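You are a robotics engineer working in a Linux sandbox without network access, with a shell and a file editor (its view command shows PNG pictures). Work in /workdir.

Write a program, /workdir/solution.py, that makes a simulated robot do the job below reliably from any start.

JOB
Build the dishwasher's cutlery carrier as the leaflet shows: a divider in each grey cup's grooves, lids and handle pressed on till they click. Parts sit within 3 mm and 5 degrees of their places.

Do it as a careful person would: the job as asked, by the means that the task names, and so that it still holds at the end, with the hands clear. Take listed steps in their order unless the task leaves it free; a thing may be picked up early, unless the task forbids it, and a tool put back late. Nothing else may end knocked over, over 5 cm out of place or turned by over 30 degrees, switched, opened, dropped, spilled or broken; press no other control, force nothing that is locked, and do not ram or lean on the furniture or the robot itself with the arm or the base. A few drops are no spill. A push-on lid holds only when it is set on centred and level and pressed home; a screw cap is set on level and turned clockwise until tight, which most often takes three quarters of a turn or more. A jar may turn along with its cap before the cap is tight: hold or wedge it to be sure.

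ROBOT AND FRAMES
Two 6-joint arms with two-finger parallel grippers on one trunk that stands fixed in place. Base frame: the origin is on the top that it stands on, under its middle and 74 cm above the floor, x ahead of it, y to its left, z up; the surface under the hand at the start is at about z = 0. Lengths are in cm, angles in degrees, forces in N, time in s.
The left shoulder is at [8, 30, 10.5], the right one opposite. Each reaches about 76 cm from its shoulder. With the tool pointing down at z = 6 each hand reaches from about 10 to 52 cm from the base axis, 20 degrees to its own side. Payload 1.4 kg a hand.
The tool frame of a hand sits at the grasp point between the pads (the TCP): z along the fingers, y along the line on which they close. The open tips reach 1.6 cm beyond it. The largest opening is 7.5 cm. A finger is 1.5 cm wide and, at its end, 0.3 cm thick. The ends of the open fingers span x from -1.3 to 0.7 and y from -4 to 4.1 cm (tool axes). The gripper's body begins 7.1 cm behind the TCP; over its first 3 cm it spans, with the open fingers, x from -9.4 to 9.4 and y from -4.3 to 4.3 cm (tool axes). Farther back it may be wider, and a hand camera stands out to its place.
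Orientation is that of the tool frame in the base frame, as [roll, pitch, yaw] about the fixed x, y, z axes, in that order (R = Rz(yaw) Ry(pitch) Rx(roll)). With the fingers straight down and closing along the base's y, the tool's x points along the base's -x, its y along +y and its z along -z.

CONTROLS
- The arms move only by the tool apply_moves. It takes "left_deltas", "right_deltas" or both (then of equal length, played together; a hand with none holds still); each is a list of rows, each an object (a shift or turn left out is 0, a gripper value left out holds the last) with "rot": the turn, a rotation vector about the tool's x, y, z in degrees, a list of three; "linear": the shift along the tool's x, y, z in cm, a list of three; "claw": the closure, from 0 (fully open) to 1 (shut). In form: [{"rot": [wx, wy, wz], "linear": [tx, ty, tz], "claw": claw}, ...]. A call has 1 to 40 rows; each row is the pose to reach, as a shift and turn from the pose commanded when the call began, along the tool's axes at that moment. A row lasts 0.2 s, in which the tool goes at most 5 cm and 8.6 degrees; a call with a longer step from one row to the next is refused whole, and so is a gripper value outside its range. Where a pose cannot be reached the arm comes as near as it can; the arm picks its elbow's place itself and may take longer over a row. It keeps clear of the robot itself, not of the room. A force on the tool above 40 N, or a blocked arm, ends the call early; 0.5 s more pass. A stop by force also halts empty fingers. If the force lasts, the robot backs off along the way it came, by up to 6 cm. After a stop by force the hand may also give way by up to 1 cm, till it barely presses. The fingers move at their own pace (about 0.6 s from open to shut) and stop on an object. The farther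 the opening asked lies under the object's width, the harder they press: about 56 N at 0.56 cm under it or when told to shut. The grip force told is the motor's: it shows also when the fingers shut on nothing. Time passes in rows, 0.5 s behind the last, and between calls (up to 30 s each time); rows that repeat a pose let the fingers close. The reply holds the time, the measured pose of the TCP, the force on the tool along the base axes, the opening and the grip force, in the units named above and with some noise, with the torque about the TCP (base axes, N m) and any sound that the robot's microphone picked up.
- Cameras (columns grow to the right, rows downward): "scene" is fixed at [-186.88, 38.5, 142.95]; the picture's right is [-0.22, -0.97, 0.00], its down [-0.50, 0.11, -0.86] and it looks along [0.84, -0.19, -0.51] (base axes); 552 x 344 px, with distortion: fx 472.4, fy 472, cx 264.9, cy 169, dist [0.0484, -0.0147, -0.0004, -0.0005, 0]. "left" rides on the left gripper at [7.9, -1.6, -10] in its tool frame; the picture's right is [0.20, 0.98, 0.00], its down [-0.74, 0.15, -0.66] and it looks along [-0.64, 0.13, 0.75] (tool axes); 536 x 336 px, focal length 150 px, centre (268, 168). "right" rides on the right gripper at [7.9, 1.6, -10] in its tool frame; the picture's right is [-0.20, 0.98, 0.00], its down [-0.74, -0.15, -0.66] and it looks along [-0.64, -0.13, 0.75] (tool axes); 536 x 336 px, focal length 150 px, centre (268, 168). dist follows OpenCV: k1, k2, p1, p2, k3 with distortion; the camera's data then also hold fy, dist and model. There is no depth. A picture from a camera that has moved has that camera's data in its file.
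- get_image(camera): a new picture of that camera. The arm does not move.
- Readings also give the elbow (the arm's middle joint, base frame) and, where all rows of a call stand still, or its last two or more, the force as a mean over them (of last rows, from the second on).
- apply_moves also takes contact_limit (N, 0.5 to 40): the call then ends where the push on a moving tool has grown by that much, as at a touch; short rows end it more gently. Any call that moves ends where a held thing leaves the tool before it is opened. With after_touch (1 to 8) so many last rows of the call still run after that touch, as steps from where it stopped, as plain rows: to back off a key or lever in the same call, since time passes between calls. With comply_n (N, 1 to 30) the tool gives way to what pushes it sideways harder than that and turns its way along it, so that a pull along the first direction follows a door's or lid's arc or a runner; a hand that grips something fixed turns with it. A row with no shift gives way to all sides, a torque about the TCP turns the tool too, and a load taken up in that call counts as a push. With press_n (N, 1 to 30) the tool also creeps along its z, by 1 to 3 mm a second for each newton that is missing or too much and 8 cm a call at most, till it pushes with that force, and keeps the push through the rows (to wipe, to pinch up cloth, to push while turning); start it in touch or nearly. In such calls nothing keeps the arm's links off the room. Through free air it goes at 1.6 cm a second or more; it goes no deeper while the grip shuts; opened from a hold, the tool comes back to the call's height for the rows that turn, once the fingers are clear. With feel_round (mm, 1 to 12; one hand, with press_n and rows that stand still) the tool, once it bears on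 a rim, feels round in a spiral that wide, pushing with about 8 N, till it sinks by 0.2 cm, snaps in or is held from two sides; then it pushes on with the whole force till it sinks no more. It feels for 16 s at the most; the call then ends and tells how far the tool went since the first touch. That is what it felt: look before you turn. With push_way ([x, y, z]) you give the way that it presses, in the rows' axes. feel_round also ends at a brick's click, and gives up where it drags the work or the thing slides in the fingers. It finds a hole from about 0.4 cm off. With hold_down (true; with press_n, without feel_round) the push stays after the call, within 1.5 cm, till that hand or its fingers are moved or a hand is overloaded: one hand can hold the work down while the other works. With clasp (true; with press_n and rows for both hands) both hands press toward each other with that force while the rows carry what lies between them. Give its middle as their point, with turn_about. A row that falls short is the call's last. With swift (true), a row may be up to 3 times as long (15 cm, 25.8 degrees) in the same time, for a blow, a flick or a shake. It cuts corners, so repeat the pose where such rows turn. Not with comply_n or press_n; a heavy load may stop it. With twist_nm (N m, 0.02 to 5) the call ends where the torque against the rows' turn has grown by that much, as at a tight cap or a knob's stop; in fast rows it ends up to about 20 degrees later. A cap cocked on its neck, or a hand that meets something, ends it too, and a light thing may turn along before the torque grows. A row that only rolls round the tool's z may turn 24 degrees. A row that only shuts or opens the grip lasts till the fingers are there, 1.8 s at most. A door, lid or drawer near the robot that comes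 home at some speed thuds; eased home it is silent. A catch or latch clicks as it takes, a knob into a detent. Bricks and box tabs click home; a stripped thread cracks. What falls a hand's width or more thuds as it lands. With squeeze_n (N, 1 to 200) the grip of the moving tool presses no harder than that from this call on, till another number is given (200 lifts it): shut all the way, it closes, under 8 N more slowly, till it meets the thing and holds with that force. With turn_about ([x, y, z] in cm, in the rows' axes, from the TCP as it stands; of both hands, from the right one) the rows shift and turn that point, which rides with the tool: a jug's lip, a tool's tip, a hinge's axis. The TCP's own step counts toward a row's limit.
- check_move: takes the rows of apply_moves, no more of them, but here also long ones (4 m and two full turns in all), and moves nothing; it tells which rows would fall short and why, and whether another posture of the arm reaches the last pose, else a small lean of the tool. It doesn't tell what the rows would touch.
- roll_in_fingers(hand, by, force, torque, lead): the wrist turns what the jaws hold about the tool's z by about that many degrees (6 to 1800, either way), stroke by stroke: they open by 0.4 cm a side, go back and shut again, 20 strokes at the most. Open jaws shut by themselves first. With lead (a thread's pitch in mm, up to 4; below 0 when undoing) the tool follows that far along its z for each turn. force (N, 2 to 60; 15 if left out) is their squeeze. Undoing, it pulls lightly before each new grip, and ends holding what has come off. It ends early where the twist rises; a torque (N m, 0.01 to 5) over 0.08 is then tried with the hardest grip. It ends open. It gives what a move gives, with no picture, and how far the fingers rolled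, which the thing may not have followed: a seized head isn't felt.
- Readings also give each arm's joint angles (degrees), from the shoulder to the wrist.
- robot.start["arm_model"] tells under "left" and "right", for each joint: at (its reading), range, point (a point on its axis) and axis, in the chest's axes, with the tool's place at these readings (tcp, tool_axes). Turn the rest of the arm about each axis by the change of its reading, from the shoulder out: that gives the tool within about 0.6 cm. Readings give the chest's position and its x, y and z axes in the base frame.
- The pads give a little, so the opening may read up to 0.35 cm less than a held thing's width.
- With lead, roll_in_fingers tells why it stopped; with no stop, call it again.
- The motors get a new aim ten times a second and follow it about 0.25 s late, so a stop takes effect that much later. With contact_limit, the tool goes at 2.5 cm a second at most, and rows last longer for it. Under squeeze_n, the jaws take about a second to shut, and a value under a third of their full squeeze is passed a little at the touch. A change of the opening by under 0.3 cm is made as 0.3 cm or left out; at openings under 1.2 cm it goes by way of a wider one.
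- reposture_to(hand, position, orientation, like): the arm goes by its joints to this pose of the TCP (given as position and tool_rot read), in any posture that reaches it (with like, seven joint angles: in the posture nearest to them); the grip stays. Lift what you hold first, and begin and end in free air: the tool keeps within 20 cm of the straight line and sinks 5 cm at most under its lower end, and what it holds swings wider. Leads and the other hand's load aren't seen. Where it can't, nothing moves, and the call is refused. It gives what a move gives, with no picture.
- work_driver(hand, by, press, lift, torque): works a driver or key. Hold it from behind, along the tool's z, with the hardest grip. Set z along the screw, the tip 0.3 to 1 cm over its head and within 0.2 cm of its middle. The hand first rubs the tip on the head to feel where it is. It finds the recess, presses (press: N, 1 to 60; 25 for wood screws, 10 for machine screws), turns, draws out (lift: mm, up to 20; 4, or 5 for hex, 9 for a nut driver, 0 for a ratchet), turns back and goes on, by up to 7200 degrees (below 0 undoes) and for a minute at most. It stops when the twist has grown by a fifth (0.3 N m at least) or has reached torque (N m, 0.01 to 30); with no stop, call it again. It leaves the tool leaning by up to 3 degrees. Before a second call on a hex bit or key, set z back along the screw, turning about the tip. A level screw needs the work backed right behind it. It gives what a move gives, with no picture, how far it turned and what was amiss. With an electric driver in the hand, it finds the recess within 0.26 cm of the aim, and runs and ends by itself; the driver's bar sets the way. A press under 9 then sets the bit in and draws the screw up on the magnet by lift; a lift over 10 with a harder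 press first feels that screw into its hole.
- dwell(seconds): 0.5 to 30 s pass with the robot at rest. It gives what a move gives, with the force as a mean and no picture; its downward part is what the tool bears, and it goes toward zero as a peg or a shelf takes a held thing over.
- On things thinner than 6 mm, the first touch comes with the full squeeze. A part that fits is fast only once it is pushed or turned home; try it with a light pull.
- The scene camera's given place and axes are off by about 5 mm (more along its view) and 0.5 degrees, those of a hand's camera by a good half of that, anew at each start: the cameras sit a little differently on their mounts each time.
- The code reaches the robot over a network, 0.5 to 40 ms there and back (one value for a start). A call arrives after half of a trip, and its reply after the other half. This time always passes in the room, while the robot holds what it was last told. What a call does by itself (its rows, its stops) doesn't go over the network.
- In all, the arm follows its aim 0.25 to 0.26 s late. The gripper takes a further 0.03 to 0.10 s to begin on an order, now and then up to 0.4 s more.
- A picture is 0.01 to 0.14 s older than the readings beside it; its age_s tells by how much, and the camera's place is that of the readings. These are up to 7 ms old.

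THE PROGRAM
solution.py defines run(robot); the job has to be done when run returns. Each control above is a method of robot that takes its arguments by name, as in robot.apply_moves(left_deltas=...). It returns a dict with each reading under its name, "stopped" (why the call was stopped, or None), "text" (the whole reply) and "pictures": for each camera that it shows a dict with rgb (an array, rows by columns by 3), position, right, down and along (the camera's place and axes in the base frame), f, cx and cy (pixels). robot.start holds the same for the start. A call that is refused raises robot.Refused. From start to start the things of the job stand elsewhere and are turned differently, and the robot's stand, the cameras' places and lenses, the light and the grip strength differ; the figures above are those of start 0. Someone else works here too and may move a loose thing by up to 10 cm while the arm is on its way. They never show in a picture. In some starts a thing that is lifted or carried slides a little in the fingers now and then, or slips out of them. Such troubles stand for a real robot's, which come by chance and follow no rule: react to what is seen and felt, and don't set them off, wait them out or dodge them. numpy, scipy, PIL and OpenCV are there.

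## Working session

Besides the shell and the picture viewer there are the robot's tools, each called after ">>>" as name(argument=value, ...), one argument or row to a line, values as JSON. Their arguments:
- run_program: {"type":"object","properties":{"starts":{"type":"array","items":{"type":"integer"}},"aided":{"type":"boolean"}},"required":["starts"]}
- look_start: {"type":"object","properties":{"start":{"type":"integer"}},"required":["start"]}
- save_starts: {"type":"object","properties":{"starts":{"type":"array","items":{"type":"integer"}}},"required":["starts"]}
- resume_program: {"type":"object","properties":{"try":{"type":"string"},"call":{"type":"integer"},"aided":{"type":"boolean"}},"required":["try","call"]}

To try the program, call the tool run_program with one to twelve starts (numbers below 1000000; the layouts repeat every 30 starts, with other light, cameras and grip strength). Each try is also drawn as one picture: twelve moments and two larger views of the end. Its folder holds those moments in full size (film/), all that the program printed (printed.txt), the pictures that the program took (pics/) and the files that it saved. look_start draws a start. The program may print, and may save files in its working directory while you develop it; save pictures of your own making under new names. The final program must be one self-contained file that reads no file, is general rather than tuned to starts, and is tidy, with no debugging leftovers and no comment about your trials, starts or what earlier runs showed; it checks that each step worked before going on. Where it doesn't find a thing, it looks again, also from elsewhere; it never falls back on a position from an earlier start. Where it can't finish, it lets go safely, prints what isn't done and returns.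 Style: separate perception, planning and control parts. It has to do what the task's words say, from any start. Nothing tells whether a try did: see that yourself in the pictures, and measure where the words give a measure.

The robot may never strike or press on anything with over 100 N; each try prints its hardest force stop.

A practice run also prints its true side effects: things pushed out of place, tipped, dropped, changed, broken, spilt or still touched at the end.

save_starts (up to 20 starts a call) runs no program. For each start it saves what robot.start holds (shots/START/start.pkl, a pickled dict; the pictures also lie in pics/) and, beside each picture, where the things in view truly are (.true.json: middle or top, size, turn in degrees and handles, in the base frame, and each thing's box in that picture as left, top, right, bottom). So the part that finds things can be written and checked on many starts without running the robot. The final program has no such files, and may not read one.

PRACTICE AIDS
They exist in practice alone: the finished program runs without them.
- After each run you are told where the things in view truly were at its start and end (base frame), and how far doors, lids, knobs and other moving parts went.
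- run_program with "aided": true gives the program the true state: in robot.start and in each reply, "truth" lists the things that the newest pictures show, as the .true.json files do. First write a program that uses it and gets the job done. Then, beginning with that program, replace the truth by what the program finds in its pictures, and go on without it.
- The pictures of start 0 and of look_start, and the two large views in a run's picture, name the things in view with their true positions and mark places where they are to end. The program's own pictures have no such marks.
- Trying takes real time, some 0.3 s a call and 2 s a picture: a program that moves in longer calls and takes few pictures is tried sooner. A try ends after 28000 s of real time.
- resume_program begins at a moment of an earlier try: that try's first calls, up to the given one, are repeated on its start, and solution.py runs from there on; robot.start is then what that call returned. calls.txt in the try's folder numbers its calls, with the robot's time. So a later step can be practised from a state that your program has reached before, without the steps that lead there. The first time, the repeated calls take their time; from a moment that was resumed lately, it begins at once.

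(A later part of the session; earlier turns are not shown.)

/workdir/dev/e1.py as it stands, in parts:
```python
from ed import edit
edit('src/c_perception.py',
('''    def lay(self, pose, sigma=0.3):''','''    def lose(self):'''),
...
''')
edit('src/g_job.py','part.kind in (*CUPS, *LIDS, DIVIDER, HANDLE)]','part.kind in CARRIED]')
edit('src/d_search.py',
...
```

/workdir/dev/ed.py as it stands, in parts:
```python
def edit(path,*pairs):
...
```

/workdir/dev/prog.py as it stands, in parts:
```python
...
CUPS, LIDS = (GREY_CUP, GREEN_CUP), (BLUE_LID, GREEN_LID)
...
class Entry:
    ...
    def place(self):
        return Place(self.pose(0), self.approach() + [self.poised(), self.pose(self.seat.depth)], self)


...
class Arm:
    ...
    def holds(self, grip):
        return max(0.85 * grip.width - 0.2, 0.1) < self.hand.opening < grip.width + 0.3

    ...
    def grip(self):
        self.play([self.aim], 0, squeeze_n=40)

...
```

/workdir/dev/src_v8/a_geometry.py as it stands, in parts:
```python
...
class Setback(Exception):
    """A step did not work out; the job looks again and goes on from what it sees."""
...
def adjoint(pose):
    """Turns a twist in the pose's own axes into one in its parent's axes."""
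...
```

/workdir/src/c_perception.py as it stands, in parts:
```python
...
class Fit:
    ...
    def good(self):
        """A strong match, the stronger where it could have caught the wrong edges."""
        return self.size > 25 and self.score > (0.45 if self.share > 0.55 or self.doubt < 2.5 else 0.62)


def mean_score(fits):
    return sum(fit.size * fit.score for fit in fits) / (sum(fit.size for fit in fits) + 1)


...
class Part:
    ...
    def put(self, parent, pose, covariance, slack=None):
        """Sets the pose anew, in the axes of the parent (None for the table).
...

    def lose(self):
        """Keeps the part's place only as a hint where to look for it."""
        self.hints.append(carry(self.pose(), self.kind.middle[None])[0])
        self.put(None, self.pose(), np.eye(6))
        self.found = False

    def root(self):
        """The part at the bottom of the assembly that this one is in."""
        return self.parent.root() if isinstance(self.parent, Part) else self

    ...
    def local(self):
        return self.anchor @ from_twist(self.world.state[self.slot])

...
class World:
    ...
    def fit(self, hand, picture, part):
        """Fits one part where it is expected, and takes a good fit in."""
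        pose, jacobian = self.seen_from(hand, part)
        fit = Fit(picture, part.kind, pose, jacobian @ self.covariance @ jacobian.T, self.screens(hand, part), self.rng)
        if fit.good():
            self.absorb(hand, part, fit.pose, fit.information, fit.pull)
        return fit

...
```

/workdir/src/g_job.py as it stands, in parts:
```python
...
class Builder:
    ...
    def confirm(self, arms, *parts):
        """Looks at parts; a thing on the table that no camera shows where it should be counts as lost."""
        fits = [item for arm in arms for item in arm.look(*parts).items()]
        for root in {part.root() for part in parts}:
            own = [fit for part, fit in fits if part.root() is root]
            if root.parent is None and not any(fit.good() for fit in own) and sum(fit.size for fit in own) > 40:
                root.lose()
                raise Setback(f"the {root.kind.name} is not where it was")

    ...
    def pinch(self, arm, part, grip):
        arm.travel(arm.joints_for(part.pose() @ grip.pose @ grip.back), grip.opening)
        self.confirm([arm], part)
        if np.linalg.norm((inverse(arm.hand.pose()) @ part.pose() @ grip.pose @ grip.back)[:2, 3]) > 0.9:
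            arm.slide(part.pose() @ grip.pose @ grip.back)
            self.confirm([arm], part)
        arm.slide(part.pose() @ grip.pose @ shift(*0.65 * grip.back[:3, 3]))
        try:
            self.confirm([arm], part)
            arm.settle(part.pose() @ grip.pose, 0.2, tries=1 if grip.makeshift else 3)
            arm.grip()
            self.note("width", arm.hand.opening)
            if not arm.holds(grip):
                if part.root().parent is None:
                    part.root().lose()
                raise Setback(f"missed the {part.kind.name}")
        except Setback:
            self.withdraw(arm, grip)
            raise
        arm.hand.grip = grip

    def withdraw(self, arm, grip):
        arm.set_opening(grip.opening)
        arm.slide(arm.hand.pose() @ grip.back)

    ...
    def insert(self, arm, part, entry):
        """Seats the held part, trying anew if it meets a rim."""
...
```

```bash
cd /workdir && cat src/e_planning.py
```

```text
# ======================================================================================
# Planning
# ======================================================================================

class Room:
    """What one arm has to keep clear of, with the other one in some posture or where it is."""

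    FAR = 4.0

    def __init__(self, world, hand, without=(), other_at=None):
        self.hand, other = hand, world.other(hand)
        self.things = [(part.kind, np.float32(inverse(part.pose()))) for part in world.parts
                       if part.parent is not hand and part not in without] + [(TRUNK, np.eye(4))]
        frames = other.frames(other.joints if other_at is None else other_at)
        self.other = [np.float32(row[::2]) for row in arm_balls(frames)]

    def gaps(self, points, radii=0.0):
        """How far the balls of each row stay from all things, up to FAR."""
        points, radii = np.float32(points), np.broadcast_to(np.float32(radii), points.shape[1])
        gaps, reach = np.full(points.shape[:2], self.FAR), self.FAR + radii[:, None]
        for kind, to_own in self.things:
            own = carry(to_own, points)
            near = np.nonzero(((own > kind.plain.low - reach) & (own < kind.plain.high + reach)).all(2))
            gaps[near] = np.minimum(gaps[near], kind.distance(own[near]) - radii[near[1]])
        return gaps.min(1)

    def clearance(self, joints, dots, floor=0.0, headroom=3.0):
        """The least gap at each posture. The dots, in the tool frame, outline the fingers and what they hold."""
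        frames = self.hand.frames(joints)
        centres, radii = arm_balls(frames)
        dots = carry(frames[-1], dots)
        to_other = np.linalg.norm(np.float32(centres[:, ::2, None]) - self.other[0], axis=3) - self.other[1]
        to_base = np.linalg.norm(centres[:, 13:] - arm_base(self.hand.sign)[:3, 3], axis=2) - radii[13:]
        return np.minimum.reduce([self.gaps(centres, radii), self.gaps(dots),
                                  (centres[..., 2] - radii).min(1) - headroom, dots[..., 2].min(1) - floor,
                                  (to_other.min(2) - radii[::2]).min(1) - 3, to_base.min(1) - 7])

    def aloft(self, postures, dots):
        """Which postures are free and keep the hand above whatever else may stand on the table."""
        tools = self.hand.frames(postures)[-1]
        high = (tools[:, 2, 3] > 16) & ((tools @ self.hand.mount())[:, 2, 3] > 16)
        high[high] = self.clearance(postures[high], dots, floor=2.5) > 2
        return high

    def route(self, start, goal, dots, rng):
        """Postures that lead from start to goal through free air: two trees grow from the ends till they meet."""
        at_start, at_goal = self.clearance(np.array([start, goal]), dots, floor=2.5)

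        def farthest(a, b):
            path = beads_of_joints(a, b)
            from_start, to_goal = (np.abs(path - end).max(1) for end in (start, goal))
            needed = np.minimum(np.minimum(at_start + from_start / 15, at_goal + to_goal / 15) - 0.2, 1.5)
            blocked = np.nonzero(self.clearance(path, dots, floor=2.5) < needed)[0]
            return path[max(blocked[0] - 2, 0)] if len(blocked) else b

        def straightened(corners):
            stops = np.concatenate([np.linspace(a, b, 4)[:-1] for a, b in zip(corners, corners[1:])] + [corners[-1:]])
            kept = [0]
            while kept[-1] < len(stops) - 1:
                kept.append(next(k for k in range(len(stops) - 1, kept[-1], -1)
                                 if k == kept[-1] + 1 or np.allclose(farthest(stops[kept[-1]], stops[k]), stops[k])))
            return stops[kept]

        if np.allclose(farthest(start, goal), goal):
            return [start, goal]
        vias = (start + rng.uniform(-0.1, 1.1, (500, 6)) * (goal - start)
                + rng.normal(0, 1, (500, 6)) * [8, 10, 10, 10, 15, 20]
                + rng.uniform(0, 1, (500, 6)) * [0, -30, -10, -30, 0, 0])
        vias = np.clip(vias, JOINT_LOW + 4, JOINT_HIGH - 4)
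        vias = vias[self.aloft(vias, dots)]
        trees = [[start]], [[goal]]
        for count, via in enumerate(sorted(vias, key=lambda via: effort(start, via) + effort(via, goal))):
            for tree in trees[::(-1) ** count]:
                chain = min(tree, key=lambda chain: effort(chain[-1], via))
                via = farthest(chain[-1], via)
                tree.append(chain + [via])
            if np.allclose(trees[0][-1][-1], trees[1][-1][-1]):
                return straightened(straightened(trees[1][-1] + trees[0][-1][-2::-1])[::-1])
        raise Setback(f"no free way for the {self.hand.side} arm")


def effort(start, end):
    return np.linalg.norm((end - start) * [1, 1, 1, 0.7, 0.5, 0.3])


def beads_of_joints(start, end, step=2.0):
    count = int(np.ceil(np.max(np.abs(end - start) * [1, 1, 1, 0.7, 0.5, 0.4]) / step)) + 1
    return np.linspace(start, end, max(count, 2))


def finger_dots(opening, shut=None):
    """Points along the edges of both fingers, in the tool frame, and along their ends while they close that far."""
    stages = [(opening, 8)] + [(width, 4) for width in np.arange(shut or opening, opening, 0.6)]
    return np.concatenate([beads(corners[k], corners[k + 4], 0.6)
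                           for width, edges in stages for corners in finger_corners(width) for k in range(edges)])


def survey_joints(sign, swing, roll=0):
    """A high posture that looks over the table; swing turns the arm toward the trunk and roll the camera."""
    joints = solve_joints(sign, pointing_down([26, 30 * sign, 26], 0, 30))
    joints[[0, 5]] = swing, roll
    return joints


def parked_joints(sign):
    return survey_joints(sign, -25)


SWEEP = [(-50, 100), (-10, 100), (30, 100), (70, 90), (80, 30), (65, -100), (15, -100), (-35, -100)]


def best_views(world, picture, targets, direction):
    """Postures from which the picture's camera shows the targets, the nearest and most along the direction first."""
    def merits(postures):
        tools = hand.frames(postures)[-1]
        cameras = tools @ hand.mount()
        rays, seen = targets - cameras[:, None, :3, 3], carry(inverse(cameras), targets)
        distances = np.linalg.norm(rays, axis=2)
        shown = picture.shows(seen) & (seen[..., 2] > 0.55 * distances)
        apart = np.linalg.norm(targets - tools[:, None, :3, 3], axis=2).min(1) > 10
        return apart * shown.mean(1) ** 3 * np.mean((rays @ direction / distances) ** 2 / distances, 1)

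    hand, room = picture.hand, Room(world, picture.hand)
    postures = world.rng.uniform([-40, -30, 30, -60, 25, -112], [110, 80, 150, 82, 155, 112], (30000, 6))
    for jitter in (6, 3, 0):
        postures = postures[np.argsort(-merits(postures))[:1500]]
        postures = postures[room.aloft(postures, finger_dots(hand.opening))][:60]
        if jitter:
            postures = (postures + world.rng.normal(0, jitter, (60, *postures.shape))).reshape(-1, 6)
            postures = np.clip(postures, JOINT_LOW + 8, JOINT_HIGH - 8)
    return postures


class Grip:
    """A way to hold a part: the tool's pose in the part's axes, the width held, the opening and the way back.

    In a makeshift grip the fingertips may touch what the part lies on.
    """

    def __init__(self, kind, pose, width, opening, cost=0.0, makeshift=False):
        self.kind, self.pose, self.width, self.opening = kind, pose, width, opening
        self.cost, self.makeshift = cost, makeshift
        self.back = inverse(pose) @ raised(pose, 3.4) if kind is HANDLE and not makeshift else shift(0, 0, -4.6)

    def balls(self):
        """Centres, in the part's axes, and radii of balls along the open fingers and round body and camera."""
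        fingers = finger_dots(self.opening)
        balls = np.concatenate([np.c_[fingers, np.full(len(fingers), 0.45 if self.makeshift else 0.1)]]
                               + [beads(first, last, 0.9 * first[3]) for link, first, last in ARM_BALLS if link == 6])
        return carry(self.pose, balls[:, :3]), balls[:, 3]

    def clears_part(self):
        centres, radii = self.balls
        return np.all(self.kind.distance(centres) > radii)

    def clears(self, other):
        """Whether the other hand can hold the part in that grip at the same time."""
        (centres, radii), (other_centres, other_radii) = self.balls, other.balls
        return np.all(cdist(centres, other_centres) > radii[:, None] + other_radii + 1.0)


@functools.cache
def grips_of(kind):
    """All grips on a part that leave fingers and camera clear of the rest of it."""
    if kind in CUPS:
        ways = [((side * 2.75, y, 8.9), 90, 0.3, 2.6, 0) for side in (1, -1) for y in (-2, 2)]
        ways += [((0, side * 4.35, z), 0, 0.3, 2.6, cost) for side in (1, -1) for z, cost in ((8.9, 0.3), (9.4, 0.8))]
    elif kind in LIDS:
        ways = [((0, 0, 2.8), 0, 1.15, 3.2, 0), ((0, 0, 2.8), 90, 3.0, 5.2, 0.8)]
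    elif kind is DIVIDER:
        ways = [((0, 0, z), 0, 0.27, 2.2, cost) for z, cost in ((8.2, 0), (8.7, 0.5))]
    else:
        ways = [((x, 0, 16.5), 0, 2.35, 5.0, abs(x) / 3) for x in (-4.3, 0, 4.3)]
    grips = [Grip(kind, end @ pointing_down(point, facing + about, pitch), width, opening,
                  cost + abs(pitch - 15) / 20 + max(pitch - 30, 0) / 12)
             for point, facing, width, opening, cost in ways for end in kind.ends
             for about in (0, 180) for pitch in (-20, -10, 0, 10, 17, 24, 30, 36, 43, 50)]
    return list(filter(Grip.clears_part, grips))


@functools.cache
def makeshift_grips(kind):
    """Grips from all round for a part that has tumbled, away from where it is properly held."""
    across_x, across_y, across_z = turn("z", 90), np.eye(4), turn("x", 90)
    if kind in CUPS:
        ways = [((x, y, z), across_y, 0.3) for x in (-0.6, 0, 0.6) for y in (-4.35, 4.35) for z in (9.6, 10)]
        ways += [((0, y, z), across_x, 5.8) for y in (-3, 3) for z in (1.5, 5)]
    elif kind in LIDS:
        ways = [((0, y, 0.85), across_x, 5.8) for y in (-3.3, 0, 3.3)]
        ways += [((x, y, 0.5), across_z, 1.0) for x in (-2.3, 2.3) for y in (-2.7, 2.7)]
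    elif kind is DIVIDER:
        ways = [((0, 0, z), across_x, 5.1) for z in (1.2, 3)] + [((x, 0, 2), across_y, 0.27) for x in (-1.8, 1.8)]
    else:
        ways = [((x, 0, 17.3), across_z, 0.65) for x in (-9, 9)]
        ways += [((x, 0, 12), across_x, 0.6) for x in (-13.75, 13.75)]
    grips = [Grip(kind, end @ shift(*point) @ across @ turn("y", angle) @ turn("z", about) @ shift(0, 0, -beyond),
                  width, min(width + 2.4, OPEN), 4 + 2 * beyond, makeshift=True)
             for point, across, width in ways for end in kind.ends
             for angle in range(0, 360, 10) for about in (0, 180) for beyond in (0.2, 0.7)]
    return list(filter(Grip.clears_part, grips))


def present_grip(part):
    """The grip in which a held part now lies."""
    grip = part.parent.grip
    return Grip(part.kind, inverse(part.local()), grip.width, grip.opening, makeshift=grip.makeshift)


class Place:
    """Where a part is taken or left, and the poses by which it gets there."""

    def __init__(self, pose, way=(), entry=None):
        self.pose, self.way, self.entry = pose, list(way) or [raised(pose, 3)], entry


class Entry:
    """How a part goes into its seat: leaning, it dips in with one corner, is drawn to the walls and set upright."""

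    def __init__(self, seat, corner, flip):
        self.seat, self.corner, self.flip = seat, np.array(corner), flip
        self.half, self.leans, self.dip, self.back, self.over = self.figures(seat.kind)
        self.tip = shift(*self.corner * self.half, 0)

    @staticmethod
    def figures(kind):
        """Half the entering size, the leans, the dip, and the corner's offsets before and after it is drawn."""
        if kind in CUPS:
            return (2.9, 4.5), (8, 5), 0.65, (-0.25, -0.35), (0.3, 0.25)
        if kind in LIDS:
            return (2.55, 4.15), (7, 4.5), 0.55, (-0.35, -0.35), (0.25, 0.25)
        if kind is DIVIDER:
            return (2.55, 0), (12, 0), 0.55, (-0.6, 0), (0.35, 0)
        return (13.75, 1.0), (0, 16), 0.9, (0, -0.4), (0, 0.5)

    def pose(self, height, toward=(0, 0), leaning=(0, 0)):
        """The part's pose with its leading corner that high over its final place."""
        about_y, about_x = self.corner * self.leans * leaning
        at_tip = shift(*self.corner * toward, height) @ turn("y", about_y) @ turn("x", -about_x)
        return self.seat.pose() @ self.tip @ at_tip @ inverse(self.tip) @ self.flip

    def approach(self):
        """Poses that lead to the waiting one; the handle comes in from the side, astride the cups."""
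        aside = [self.pose(self.seat.depth + 2, (0, 8 * self.corner[0]), (1, 1))]
        return aside * (self.seat.kind is HANDLE) + [self.waiting()]

    def waiting(self):
        return self.pose(self.seat.depth + 1.5, (0.7 * (self.seat.kind in CUPS), 0), (1, 1))

    def poised(self):
        return self.pose(self.seat.depth + 0.35, self.back, (1, 1))

    def stages(self, sweep):
        """For each rim that the part has to pass, its paths as speed and poses.

        In the direction in which no leaning helps, the part is swept to and fro on the rim till it drops in.
        """
        def feel(height, toward=(0, 0), leaning=(0, 0)):
            return [self.pose(height, toward + way * sweep * unguided, leaning) for way in (0, 1, -1, 0)]

        low, drawn, unguided = self.seat.depth - self.dip, (self.back[0], self.over[1]), np.equal(self.leans, 0)
        dip = [self.pose(low, self.back, (1, 1))]
        rise = [self.pose(low, drawn, (1, 1)), self.pose(low, drawn, (1, 0)), self.pose(low, (self.over[0], 0), (1, 0)),
                self.pose(low, (self.over[0], 0)), self.pose(max(low - 0.3, 0))]
        if self.seat.depth > GROOVE_DEPTH:
            return [[(0.4, dip + rise)], [(0.15, feel(GROOVE_DEPTH - 0.35) + [self.pose(GROOVE_DEPTH - 0.9)])]]
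        if unguided.any():
            return [[(0.15, feel(low, self.back, (1, 1))), (0.4, rise + [self.pose(low - 0.8)])]]
        return [[(0.4, dip + rise)]]

    def reached(self, pose, wanted):
        """Whether a part at this pose is about as low as wanted, and not beside the seat."""
        aside = np.abs((inverse(self.seat.pose()) @ pose @ self.flip)[:2, 3])
        return (self.height(pose) < self.height(wanted) + (1.0 if self.seat.kind is HANDLE else 0.52)
                and np.all(aside < (0.7, 0.35 if self.seat.kind is DIVIDER else 0.7)))

    def height(self, pose):
        """How far the highest corner of a part at this pose is above its final place."""
        return carry(inverse(self.seat.pose()) @ pose @ self.flip, CUBE * [*self.half, 0])[:, 2].max()

    def place(self):
        return Place(self.pose(0), self.approach() + [self.poised(), self.pose(self.seat.depth)], self)


class Seat:
    """A place in the carrier or a stand: what goes there, into which part, how deep, and with how much play."""

    def __init__(self, kind, holder, local, depth, play):
        self.kind, self.holder, self.local, self.depth, self.play = kind, holder, local, depth, play
        self.slack = play + (kind not in CLICKING) * spread(0, 0, 0.5, 0.5, 0.5, 0)
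        self.part, self.pushes = None, 0

    def pose(self):
        return self.holder.pose() @ self.local

    def fill(self, part, doubt=0.0):
        """Takes the part to sit here, or up to about `doubt` higher."""
        self.part = part
        part.put(self.holder, self.local, self.play + spread(0, 0, doubt, 0, 0, 0), self.slack)

    def rise(self):
        """How high its part stands above its place."""
        return (inverse(self.local) @ self.part.local())[2, 3]

    def places(self):
        both = Entry.figures(self.kind)[1][1] > 0
        return [Entry(self, (x, y), end @ turn("z", yaw)).place()
                for x in (1, -1) for y in (1, -1)[:1 + both] for end in self.kind.ends for yaw in (0, 180)]


class Step:
    """One hand takes a part with a grip and carries or drags it to a place; with no place, it keeps hold."""

    def __init__(self, part=None, hand=None, grip=None, place=None, cost=np.inf, drags=False):
        self.part, self.hand, self.grip, self.place, self.cost, self.drags = part, hand, grip, place, cost, drags


class Mover:
    """Finds the best way to bring one part somewhere, setting it down in between if need be."""

    RELAY_COST = 2.0

    def __init__(self, world, part, along=(), whim=0.0, grips=None):
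        self.part, self.grips = part, grips_of(part.kind) if grips is None else grips
        self.held = isinstance(part.parent, Hand)
        if self.held:
            self.grips = self.grips + [present_grip(part)]
        self.options = [(hand, grip) for hand in world.hands.values() for grip in self.grips]
        self.grip_costs = [grip.cost for _, grip in self.options] + world.rng.uniform(0, whim, len(self.options))
        self.rooms = {hand: Room(world, hand, [part, *along], parked_joints(-hand.sign))
                      for hand in world.hands.values()}
        self.room = next(iter(self.rooms.values()))

    def postures(self, place):
        """The joints for every hand and grip: at the place, drawn back from it and on the way to it."""
        tools = np.array([[place.pose @ grip.pose, place.pose @ grip.pose @ grip.back, *place.way @ grip.pose]
                          for grip in self.grips])
        return np.concatenate([hand.joints_for(tools) for hand in self.rooms])

    def reach_costs(self, place):
        """Joints near their limits count against a way, as does, for an entry, a stretched and so less steady arm."""
        joints = self.postures(place)
        room = joint_room(joints).min(1)
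        stretch = [np.linalg.norm((place.pose - arm_base(hand.sign))[:2, 3]) for hand, _ in self.options]
        costs = 8 / np.maximum(room, 1) + np.abs(joints[:, 0, 4] - 90) / 40
        return np.where(room > 3 - self.held, costs + bool(place.entry) * (np.maximum(stretch, 41) - 41) / 2.5, np.inf)

    def costs(self, place, wanted=True):
        """What speaks against each of the wanted hands and grips at a place."""
        costs, joints = np.where(wanted, self.reach_costs(place), np.inf), self.postures(place)
        groups = [(hand, grip.makeshift, grip.opening, grip.width) for hand, grip in self.options]
        for (hand, makeshift, *widths), group in itertools.groupby(np.nonzero(costs < np.inf)[0], lambda k: groups[k]):
            index, dots = list(group), finger_dots(*widths) - [0, 0, 1.1 * makeshift]
            gaps = self.rooms[hand].clearance(joints[index].reshape(-1, 6), dots, *(-0.1, 0.6) * makeshift)
            gaps = gaps.reshape(len(index), -1).min(1)
            costs[index] += np.where(gaps > 0.2, 0.4 / np.maximum(gaps, 0.1), np.inf)
        return costs

    def fits(self, place):
        """Whether the part itself finds room on its way to an entry."""
        return self.room.gaps(carry(np.array(place.way[:-1]), self.part.kind.dots)).min() > 0.05

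    def taking(self):
        if self.held:
            return np.array([0 if option == (self.part.parent, self.grips[-1]) else np.inf for option in self.options])
        return self.costs(Place(self.part.pose())) + self.grip_costs

    def direct(self, goals):
        steps = [Step(self.part, *self.options[costs.argmin()], goal, costs.min()) for goal in goals
                 for costs in [self.taking + self.costs(goal, self.taking < np.inf)]]
        return cheapest(steps)

    def spots(self, avoid=(), count=7):
        """Free places on the table in front of the robot, the roomiest first, each turned in many ways."""
        grid = np.array(list(itertools.product(range(16, 42, 2), range(-24, 15, 2), [1.0])))
        ring = carry(turn("z", np.arange(0, 360, 20)), np.array([[3.0, 0, 0], [5.5, 0, 0]])).reshape(-1, 3)
        merits = self.room.gaps(grid[:, None] + ring)
        merits = np.where(merits > 0.6, merits - np.abs(grid[:, 0] - 28) / 15, -np.inf)
        for point in avoid:
            merits[np.linalg.norm(grid[:, :2] - point[:2], axis=1) < 8] = -np.inf
        spots = []
        while len(spots) < count and merits.max() > -np.inf:
            spots.append(grid[np.argmax(merits)])
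            merits[np.linalg.norm(grid - spots[-1], axis=1) < 6] = -np.inf
        return [Place(on_table(*spot[:2], yaw)) for spot in spots for yaw in range(0, 360, 30)]

    def relayed(self, goals):
        """The first step of the best way over a spot on the table."""
        leaving = np.min([self.costs(goal) for goal in goals], 0) + self.grip_costs
        spots = self.spots()
        wanted = np.minimum(self.taking, leaving) < np.inf
        table = np.array([self.reach_costs(spot) for spot in spots])
        checked = set()
        while len(spots):
            totals = (table + self.taking).min(1) + (table + leaving).min(1) + self.RELAY_COST
            best = np.argmin(totals)
            if best in checked or totals[best] == np.inf:
                return Step(self.part, *self.options[np.argmin(table[best] + self.taking)], spots[best], totals[best])
            table[best] = self.costs(spots[best], wanted)
            checked.add(best)
        return Step()


def cheapest(steps):
    return min(steps, key=lambda step: step.cost, default=Step())


def first_possible(planners):
    return next((step for planner in planners if (step := planner()).cost < np.inf), Step())


def choose_step(world, parts, seat, whim):
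    """The best next step toward getting one of the parts into the seat; with whim, other grips get their turn."""
    movers = [Mover(world, part, whim=whim) for part in parts]
    goals = list(filter(movers[0].fits, seat.places()))
    step = cheapest([mover.direct(goals) for mover in movers])
    if step.cost > 5 and goals and seat.kind in CUPS + LIDS:
        return cheapest([step] + [mover.relayed(goals) for mover in movers])
    return step


def choose_rescue(world, part, whim, pose=None):
    """The best way to pick up a part at all, where it is or if it lay at that pose."""
    proper, pose = grips_of(part.kind), part.pose() if pose is None else pose
    grips = [grip for grip in proper + makeshift_grips(part.kind) if carry(pose, grip.balls[0])[:, 2].min() > -1.2]
    mover = Mover(world, part, whim=whim, grips=grips)
    costs = mover.costs(Place(pose)) + mover.grip_costs
    return cheapest(Step(part, hand, grip, cost=cost + 6 * (not any(map(grip.clears, proper))))
                    for cost, (hand, grip) in zip(costs, mover.options) if cost < np.inf)


def loose_lids(world):
    return [part for part in world.parts if part.kind in LIDS and part.parent is None]


def upper_face(kind, pose):
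    """The middle of a lying part's upper face in its own axes, z pointing out, and the part's axis across it."""
    axis = np.abs(pose[2, :3]).argmax()
    normal = np.eye(3)[axis] * np.sign(pose[2, axis])
    return shift(*kind.middle + normal * (kind.plain.high - kind.middle)) @ aimed(normal), axis


def choose_drag(world, part, whim):
    """A way to draw a tumbled part, the fingertips pressed on its upper face, to where it can be picked up."""
    kind, pose = part.kind, part.pose()
    (face, axis), size = upper_face(kind, pose), kind.plain.high - kind.plain.low
    if kind.distance(face[None, :3, 3])[0] > 0.8:
        return Step()
    opening = 0.65 * np.delete(size, axis).min()
    touches = [Grip(kind, face @ pointing_down((0, 0, 0), yaw, pitch) @ shift(0, 0, -1.5),
                    opening, opening, pitch / 20, makeshift=True)
               for yaw in range(0, 360, 20) for pitch in (0, 12, 24)]
    mover = Mover(world, part, whim=whim, grips=touches)
    x, y, z = (pose @ face)[:3, 3]
    flat = shift(x, y, size[axis]) @ inverse(aimed((pose @ face)[:3, 2])) @ shift(-x, -y, -z) @ pose
    moves = world.rng.uniform(-1, 1, (2500, 3)) * [22, 22, 110] * world.rng.uniform(0.3, 1, (2500, 1))
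    moves = moves[x + moves[:, 0] > 12]
    ways = on_table(*(np.linspace(0, 1, 9)[:, None, None] * moves + [x, y, 0]).T) @ shift(-x, -y, 0)
    roominess = mover.room.gaps(carry(ways[:, -1] @ flat, kind.dots[::3]))
    heavy, steps = Room(world, mover.room.hand, [part, *loose_lids(world)]), []
    for k in np.argsort(np.linalg.norm(moves[:, :2], axis=1) / 6 - roominess)[:250]:
        swept, place = carry(ways[k] @ pose, kind.dots), Place(ways[k, -1] @ pose, ways[k] @ pose)
        if len(steps) < 15 and roominess[k] > 0.3 and np.diff(np.minimum(heavy.gaps(swept), 0)).min() > -0.2:
            brushing = -3 * np.minimum(mover.room.gaps(swept), 0).sum()
            costs = mover.taking + mover.costs(place, mover.taking < np.inf) + brushing
            if costs.min() < np.inf:
                afterwards = min(choose_rescue(world, part, whim, ways[k, -1] @ flat).cost, 30) - roominess[k]
                steps.append(Step(part, *mover.options[costs.argmin()], place, costs.min() + afterwards, drags=True))
    return cheapest(steps)


def take_over_grips(mover, seat):
    """Grips for the other hand on a held part, with their costs: best are those that can seat it.

    Failing that, it takes the part so that it can give it back with such a grip, or at least put it away.
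    """
    giver, proper = mover.part.parent, grips_of(mover.part.kind)
    leaving = np.min([mover.costs(goal) for goal in filter(mover.fits, seat.places())], 0, initial=np.inf)
    seating = [(cost, hand, grip) for cost, (hand, grip) in zip(leaving + mover.grip_costs, mover.options)
               if grip in proper and cost < np.inf]
    return ([(cost, grip) for cost, hand, grip in seating if hand is not giver]
            + [(10 + grip.cost, grip) for grip in proper + makeshift_grips(mover.part.kind)
               if any(grip.clears(back) for _, hand, back in seating if hand is giver)]
            + [(20 + grip.cost, grip) for grip in proper if giver.grip.makeshift])


def choose_hand_over(world, part, seat, whim):
    """A place in mid-air where the other hand can take over a held part."""
    giver, taker, mover = part.parent, world.other(part.parent), Mover(world, part)
    holding = Grip(part.kind, inverse(part.local()), giver.grip.width, giver.grip.opening)
    dots = np.r_[finger_dots(holding.opening), carry(part.local(), part.kind.dots)]
    tools = np.tile(np.eye(4), (6000, 1, 1))
    tools[:, :3, :3] = Rotation.random(len(tools), world.rng).as_matrix()
    tools[:, :3, 3] = world.rng.uniform([22, -12, 22], [38, 12, 32], (len(tools), 3))
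    postures = giver.joints_for(tools)
    handy = joint_room(postures) > 15
    handy[handy] = mover.rooms[giver].aloft(postures[handy], dots)
    poses, postures = tools[handy] @ part.local(), postures[handy]
    for cost, grip in sorted(take_over_grips(mover, seat), key=lambda offer: offer[0] + world.rng.uniform(0, whim)):
        if holding.clears(grip):
            joints = taker.joints_for(poses[:, None] @ grip.pose @ np.array([np.eye(4), grip.back]))
            leeway = np.minimum(joint_room(joints).min(1), joint_room(postures))
            for k in np.argsort(-leeway)[:min(np.sum(leeway > 12), 5)]:
                if Room(world, taker, [part], postures[k]).clearance(joints[k], finger_dots(grip.opening)).min() > 0:
                    return Step(part, taker, grip, Place(poses[k]), cost)
    return Step()


HANDY_YAW = 76


def awkwardness(x, y, yaw):
    """How far the carrier stands from where the arms reach it best from above."""
    return np.hypot(x - 22, 0.7 * (y + 10)) + np.maximum(np.abs(yaw % 180 - HANDY_YAW) - 10, 0) / 4


def haul_paths(world, frame):
    """Ways of the carrier to a handier place, the best first: its poses, the points swept and the lids in the way."""
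    members, start = frame.members(), np.r_[frame.pose()[:2, 3], heading(frame.pose())]
    lids = loose_lids(world)
    room = Room(world, world.hands["right"], members + lids)
    dots = np.concatenate([carry(inverse(frame.pose()) @ part.pose(), part.kind.dots[::3]) for part in members])
    goals = np.mgrid[18:31:2, -28:-3:2, 56:110:10].reshape(3, -1).T.astype(float)
    goals[:, 2] = start[2] + (goals[:, 2] - start[2] + 90) % 180 - 90
    gains = awkwardness(*start) - awkwardness(*goals.T) - np.linalg.norm((goals - start) * [1, 1, 0.25], axis=1) / 10
    options = []
    for gain, goal in sorted(zip(gains, goals), key=lambda pair: -pair[0])[:150]:
        path = on_table(*np.linspace(start, goal, 9).T)
        swept = carry(path, dots)
        gaps = [room.gaps(swept)] + [lid.kind.distance(carry(inverse(lid.pose()), swept.reshape(-1, 3)))
                                     .reshape(9, -1).min(1) for lid in lids]
        blocked, *met = [np.any(row < np.minimum(row[0] - 0.1 + np.arange(9) / 4, 1.2)) for row in gaps]
        if not blocked and gain - 3 * sum(met) > 1.5:
            options.append((gain - 3 * sum(met), path[1:], swept, list(itertools.compress(lids, met))))
    return [option[1:] for option in sorted(options, key=lambda option: -option[0])]


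def choose_haul(world, frame):
    """The best step toward drawing the carrier to a handier place: by one of its parts, or a lid out of the way."""
    members = frame.members()
    movers = [(Mover(world, part).taking, Mover(world, part, members)) for part in members if part.kind is not DIVIDER]
    for path, swept, lids in haul_paths(world, frame)[:10]:
        steps = []
        for taking, mover in movers:
            way = path @ inverse(frame.pose()) @ mover.part.pose()
            costs = taking + mover.costs(Place(way[-1], way), taking < np.inf)
            steps.append(Step(mover.part, *mover.options[costs.argmin()], Place(way[-1], way), costs.min(), drags=True))
        if lids:
            mover = Mover(world, lids[0])
            steps = [mover.direct(mover.spots(swept.reshape(-1, 3)[::5]))]
        if cheapest(steps).cost < 8:
            return cheapest(steps)
    return Step()
```

```bash
cd /workdir && cp -r src dev/src_v9 && python3 - <<'E'
import sys; sys.path.insert(0,'dev')
from ed import edit
edit('src/g_job.py',
'''            own = [fit for part, fit in fits if part.root() is root]
            if root.parent is None and not any(fit.good() for fit in own) and sum(fit.size for fit in own) > 40:
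''',
'''            own = [fit for part, fit in fits if part.root() is root]
            shown = any(fit.good() for fit in own) or mean_score(own) > 0.55
            if root.parent is None and not shown and sum(fit.size for fit in own) > 40:
''',
'''            if not arm.holds(grip):
                if part.root().parent is None:
                    part.root().lose()
                raise Setback(f"missed the {part.kind.name}")
''',
'''            if not arm.holds(grip):
                self.rethink(part, grip)
                raise Setback(f"missed the {part.kind.name}")
''',
'''    def withdraw(self, arm, grip):
''',
'''    @staticmethod
    def rethink(part, grip):
        """A missed thing has to be looked for, but a tumbled cup whose rim is not there lies the other way up."""
        if part.kind in CUPS and part.tumbled and grip.width < 1 and not isinstance(part.parent, Part):
            part.upend()
        elif part.root().parent is None:
            part.root().lose()

    def withdraw(self, arm, grip):
''')
edit('src/c_perception.py',
'''    def lose(self):
''',
'''    def upend(self):
        """Takes the part to lie the other way up in the same place."""
        flip = adjoint(self.kind.upended)
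        self.put(self.parent, self.local() @ self.kind.upended, flip @ self.slack @ flip.T)

    def lose(self):
''')
E
python3 dev/build.py && python3 dev/final.py && wc -l solution.py && awk 'length>120' solution.py | wc -l && cat src/a_geometry.py && cat dev/final.py
```

```text
2338 lines
2338 solution.py
0
"""Builds the dishwasher's cutlery carrier: cups, dividers, lids and handle, in the leaflet's order.

Lengths are in cm and angles in degrees, unless a name says otherwise. A pose is a 4 x 4 matrix.
A twist is a small motion: a shift, then a rotation vector in radians.
"""
import contextlib
import functools
import itertools

import cv2
import numpy as np
from scipy.linalg import block_diag
from scipy.spatial import cKDTree
from scipy.spatial.distance import cdist
from scipy.spatial.transform import Rotation


class Setback(Exception):
    """A step did not work out; the job looks again and goes on from what it sees."""


# ======================================================================================
# Geometry
# ======================================================================================

def shift(x, y, z):
    pose = np.eye(4)
    pose[:3, 3] = x, y, z
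    return pose


def turn(axis, degrees):
    """The rotation about 'x', 'y' or 'z'; an array of angles gives an array of poses."""
    angle = np.radians(degrees)
    i, j = {"x": (1, 2), "y": (2, 0), "z": (0, 1)}[axis]
    pose = np.zeros(np.shape(angle) + (4, 4)) + np.eye(4)
    pose[..., i, i] = pose[..., j, j] = np.cos(angle)
    pose[..., j, i] = np.sin(angle)
    pose[..., i, j] = -np.sin(angle)
    return pose


def inverse(pose):
    result = np.zeros_like(pose)
    result[..., :3, :3] = np.swapaxes(pose[..., :3, :3], -1, -2)
    result[..., :3, 3:] = -result[..., :3, :3] @ pose[..., :3, 3:]
    result[..., 3, 3] = 1
    return result


def carry(pose, points):
    return points @ np.swapaxes(pose[..., :3, :3], -1, -2) + pose[..., None, :3, 3]


def from_twist(twist):
    pose = shift(*twist[:3])
    pose[:3, :3] = cv2.Rodrigues(np.array(twist[3:], float))[0]
    return pose


def to_twist(pose):
    return np.r_[pose[:3, 3], Rotation.from_matrix(pose[:3, :3]).as_rotvec()]


def adjoint(pose):
    """Turns a twist in the pose's own axes into one in its parent's axes."""
    x, y, z = pose[:3, 3]
    result = np.zeros((6, 6))
    result[:3, :3] = result[3:, 3:] = pose[:3, :3]
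    result[:3, 3:] = np.array([[0, -z, y], [z, 0, -x], [-y, x, 0]]) @ pose[:3, :3]
    return result


def spread(*sigmas, about=np.eye(4)):
    """The covariance of a twist, from three deviations in cm and three in degrees along a pose's axes."""
    return adjoint(about) * np.r_[sigmas[:3], np.radians(sigmas[3:])] ** 2 @ adjoint(about).T


def gap(a, b):
    """The distance and the angle between two poses."""
    twist = to_twist(inverse(a) @ b)
    return np.linalg.norm(twist[:3]), np.degrees(np.linalg.norm(twist[3:]))


def heading(pose):
    return np.degrees(np.arctan2(pose[1, 0], pose[0, 0]))


def on_table(x, y, yaw):
    """A level pose at the table's height; arrays of the three give an array of poses."""
    pose = turn("z", yaw)
    pose[..., 0, 3], pose[..., 1, 3] = x, y
    return pose


def aimed(direction):
    """The smallest rotation that takes the z axis to a direction."""
    pose = np.eye(4)
    pose[:3, :3] = Rotation.align_vectors(direction, [0, 0, 1])[0].as_matrix()
    return pose


def pointing_down(position, yaw=0.0, pitch=0.0):
    """A tool pose whose camera faces along yaw, the fingers leaning that way by pitch."""
    return shift(*position) @ turn("z", yaw) @ turn("y", 180 - pitch)


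def raised(pose, height):
    return shift(0, 0, height) @ pose


def between(a, b, share):
    return a @ from_twist(share * to_twist(inverse(a) @ b))


def beads(start, end, step):
    count = int(np.ceil(np.linalg.norm(np.subtract(end, start)[:3]) / step)) + 1
    return np.linspace(start, end, count)


# ======================================================================================
# The robot's build
# ======================================================================================

SIDES = {"left": 1, "right": -1}
JOINT_LOW = np.array([-148.0, -88, 2, -88, 2, -118])
JOINT_HIGH = np.array([173.0, 118, 175, 88, 178, 118])
UPPER_ARM, FOREARM, WRIST_LINK = 26.4, np.array([24.5, 0, 6.0]), 7.4
TOOL = shift(16.63, 0, -4.4) @ turn("y", 90)
OPEN = 7.5


def arm_base(sign):
    return shift(6, 30 * sign, 10.49)


def link_frames(sign, joints):
    """The frames of the six joints and of the tool, for one posture or an array of them."""
    q = np.moveaxis(joints, -1, 0)
    steps = [turn("z", -sign * q[0]),
             shift(2, 0, 0) @ turn("y", q[1]),
             shift(0, 0, UPPER_ARM) @ turn("y", q[2] - 90),
             shift(*FOREARM) @ turn("y", q[3]),
             shift(WRIST_LINK, 0, 0) @ turn("z", sign * (q[4] - 90)),
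             turn("x", -sign * q[5]),
             TOOL]
    return list(itertools.accumulate(steps, np.matmul, initial=arm_base(sign)))[1:]


def joint_axes(sign, frames):
    """Each joint's twist per radian, as columns, in the base frame."""
    columns = [(-sign, 2), (1, 1), (1, 1), (1, 1), (sign, 2), (-sign, 0)]
    axes = np.stack([way * f[..., :3, k] for (way, k), f in zip(columns, frames)], -2)
    origins = np.stack([f[..., :3, 3] for f in frames[:6]], -2)
    return np.swapaxes(np.concatenate([np.cross(origins, axes), axes], -1), -1, -2)


def solve_joints(sign, tool):
    """The elbow-up posture that gives a tool pose (or an array of them); NaN beyond reach."""
    wrist = inverse(arm_base(sign)) @ tool @ inverse(TOOL)
    x, y, z = np.moveaxis(wrist[..., :3, 3], -1, 0)
    azimuth = np.degrees(np.arctan2(y, x))
    local = turn("z", -azimuth) @ wrist
    side = np.degrees(np.arcsin(np.clip(local[..., 1, 0], -1, 1)))
    pitch = (np.degrees(np.arctan2(-local[..., 2, 0], local[..., 0, 0])) + 90) % 360 - 90
    rest = turn("z", -side) @ turn("y", -pitch) @ local
    roll = np.degrees(np.arctan2(rest[..., 2, 1], rest[..., 1, 1]))
    out = np.hypot(x, y) - 2 - WRIST_LINK * np.cos(np.radians(pitch))
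    up = z + WRIST_LINK * np.sin(np.radians(pitch))
    span, fore = np.hypot(out, up), np.linalg.norm(FOREARM)
    with np.errstate(invalid="ignore"):
        at_elbow = np.arccos((UPPER_ARM ** 2 + fore ** 2 - span ** 2) / (2 * UPPER_ARM * fore))
        at_shoulder = np.arccos((UPPER_ARM ** 2 + span ** 2 - fore ** 2) / (2 * UPPER_ARM * span))
    shoulder = np.degrees(np.arctan2(out, up) - at_shoulder)
    elbow = 180 - np.degrees(at_elbow - np.arctan2(FOREARM[2], FOREARM[0]))
    return np.stack([-sign * azimuth, shoulder, elbow, pitch - shoulder - elbow + 90,
                     90 + sign * side, -sign * roll], -1)


def joint_room(joints):
    """Degrees left to the nearest joint limit."""
    return np.nan_to_num(np.minimum(joints - JOINT_LOW, JOINT_HIGH - joints).min(-1), nan=-99)


def gravity_torques(sign, frames):
    """What the links' weight puts on each joint, in N m."""
    masses = [(1, (0, 0, 13), 1.4), (2, (12, 0, 5), 1.0), (3, (5, 0, 2), 0.45),
              (4, (0, 0, 0), 0.4), (5, (7, 0, 0), 0.7)]
    axes = joint_axes(sign, frames)
    torques = 0
    for link, centre, mass in masses:
        x, y = np.moveaxis((frames[link] @ np.r_[centre, 1])[..., :2, None], -2, 0)
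        rise = axes[..., 2, :] + axes[..., 3, :] * y - axes[..., 4, :] * x
        torques = torques - 0.098 * mass * rise * (np.arange(6) <= link)
    return torques


def camera_mount(sign):
    pose = shift(7.92, -1.64 * sign, -10.02)
    axes = [[0.2035 * sign, 0.979, 0], [-0.7385, 0.1535 * sign, -0.6566], [-0.643, 0.1337 * sign, 0.7542]]
    pose[:3, :3] = Rotation.from_matrix(np.transpose(axes)).as_matrix()
    return pose


# A finger's corners in the tool frame; y counts outward from its gripping face.
FINGER = np.array([[0.75, 0, 1.4], [0.75, 0.25, 1.4], [-0.5, 0, 1.6], [-0.5, 0.25, 1.6],
                   [0.8, 0, -1.3], [0.8, 0.75, -1.3], [-2.4, 0, -1.3], [-2.4, 0.75, -1.3],
                   [0.8, 0, -5.6], [0.8, 2.45, -5.6], [-5.8, 0, -5.6], [-5.8, 2.5, -5.6]])

# The outline of the open right hand as its camera sees it: line ends in the tool frame.
HAND_OUTLINE = np.array([
    [-5.20, 6.43, -6.10, 0.73, 6.22, -6.27], [0.80, 6.17, -5.54, 0.83, 4.52, -1.64],
    [0.83, 4.40, -1.23, 0.83, 3.98, 1.07], [-4.53, 3.81, -5.17, -0.26, 3.65, 0.97],
    [0.69, -6.02, -6.82, 0.67, -6.03, -5.08], [0.69, -5.98, -4.89, 0.68, -4.48, -1.25],
    [0.70, -4.38, -0.83, 0.76, -3.95, 1.13], [-4.14, -3.68, -3.78, -0.40, -3.63, 1.14],
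    [-0.02, 2.99, -7.10, -0.04, 0.16, -7.12], [0.48, -0.46, -6.35, 0.46, -1.54, -6.32],
    [-4.02, 2.76, -10.17, -4.02, 2.83, -9.19], [-4.05, -2.87, -10.15, -4.03, -2.91, -9.01],
]).reshape(-1, 2, 3)


def finger_corners(opening):
    return [(FINGER + [0, opening / 2, 0]) * [1, way, 1] for way in (1, -1)]


# Balls that enclose the arm: link, then x, y, z and radius of the first and the last ball of a row.
ARM_BALLS = [(1, (0, 0, 7, 5), (0, 0, 26.4, 4.8)), (2, (3, 0, 5, 4), (24.5, 0, 6, 4)),
             (3, (3, 0, 0, 4), (7.4, 0, 4, 4.5)), (5, (0, 0, 0, 3.8), (6, 0, 0, 3.5)),
             (6, (-7.8, -4.4, -7.6, 1.8), (-7.8, 4.4, -7.6, 1.8)),
             (6, (-4.4, -4.4, -7.6, 1.9), (-4.4, 4.4, -7.6, 1.9)),
             (6, (-0.8, -4.4, -7.6, 1.8), (-0.8, 4.4, -7.6, 1.8)),
             (6, (1, 0, -12, 1.8), (6, 0, -11, 1.8)), (6, (8.5, -1.6, -10.7, 2), (8.5, 1.6, -10.7, 2))]


def arm_balls(frames):
    """Centres and radii of the balls round an arm, its fingers left out."""
    rows = [(link, beads(first, last, 0.9 * first[3])) for link, first, last in ARM_BALLS]
    return (np.concatenate([carry(frames[link], row[:, :3]) for link, row in rows], -2),
            np.concatenate([row[:, 3] for _, row in rows]))


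"""writes the self-contained solution.py from src, without the development hooks"""
import glob,re,ast
src=''.join(open(f).read() for f in sorted(glob.glob('/workdir/src/*.py')))
src=src.replace("    def note(self, *words):\n        pass\n\n","")
src=''.join(l for l in src.splitlines(True) if 'self.note(' not in l and not l.rstrip().endswith('# dev')).rstrip()+'\n'
ast.parse(src); open('/workdir/solution.py','w').write(src); print(len(src.splitlines()),'lines')
```

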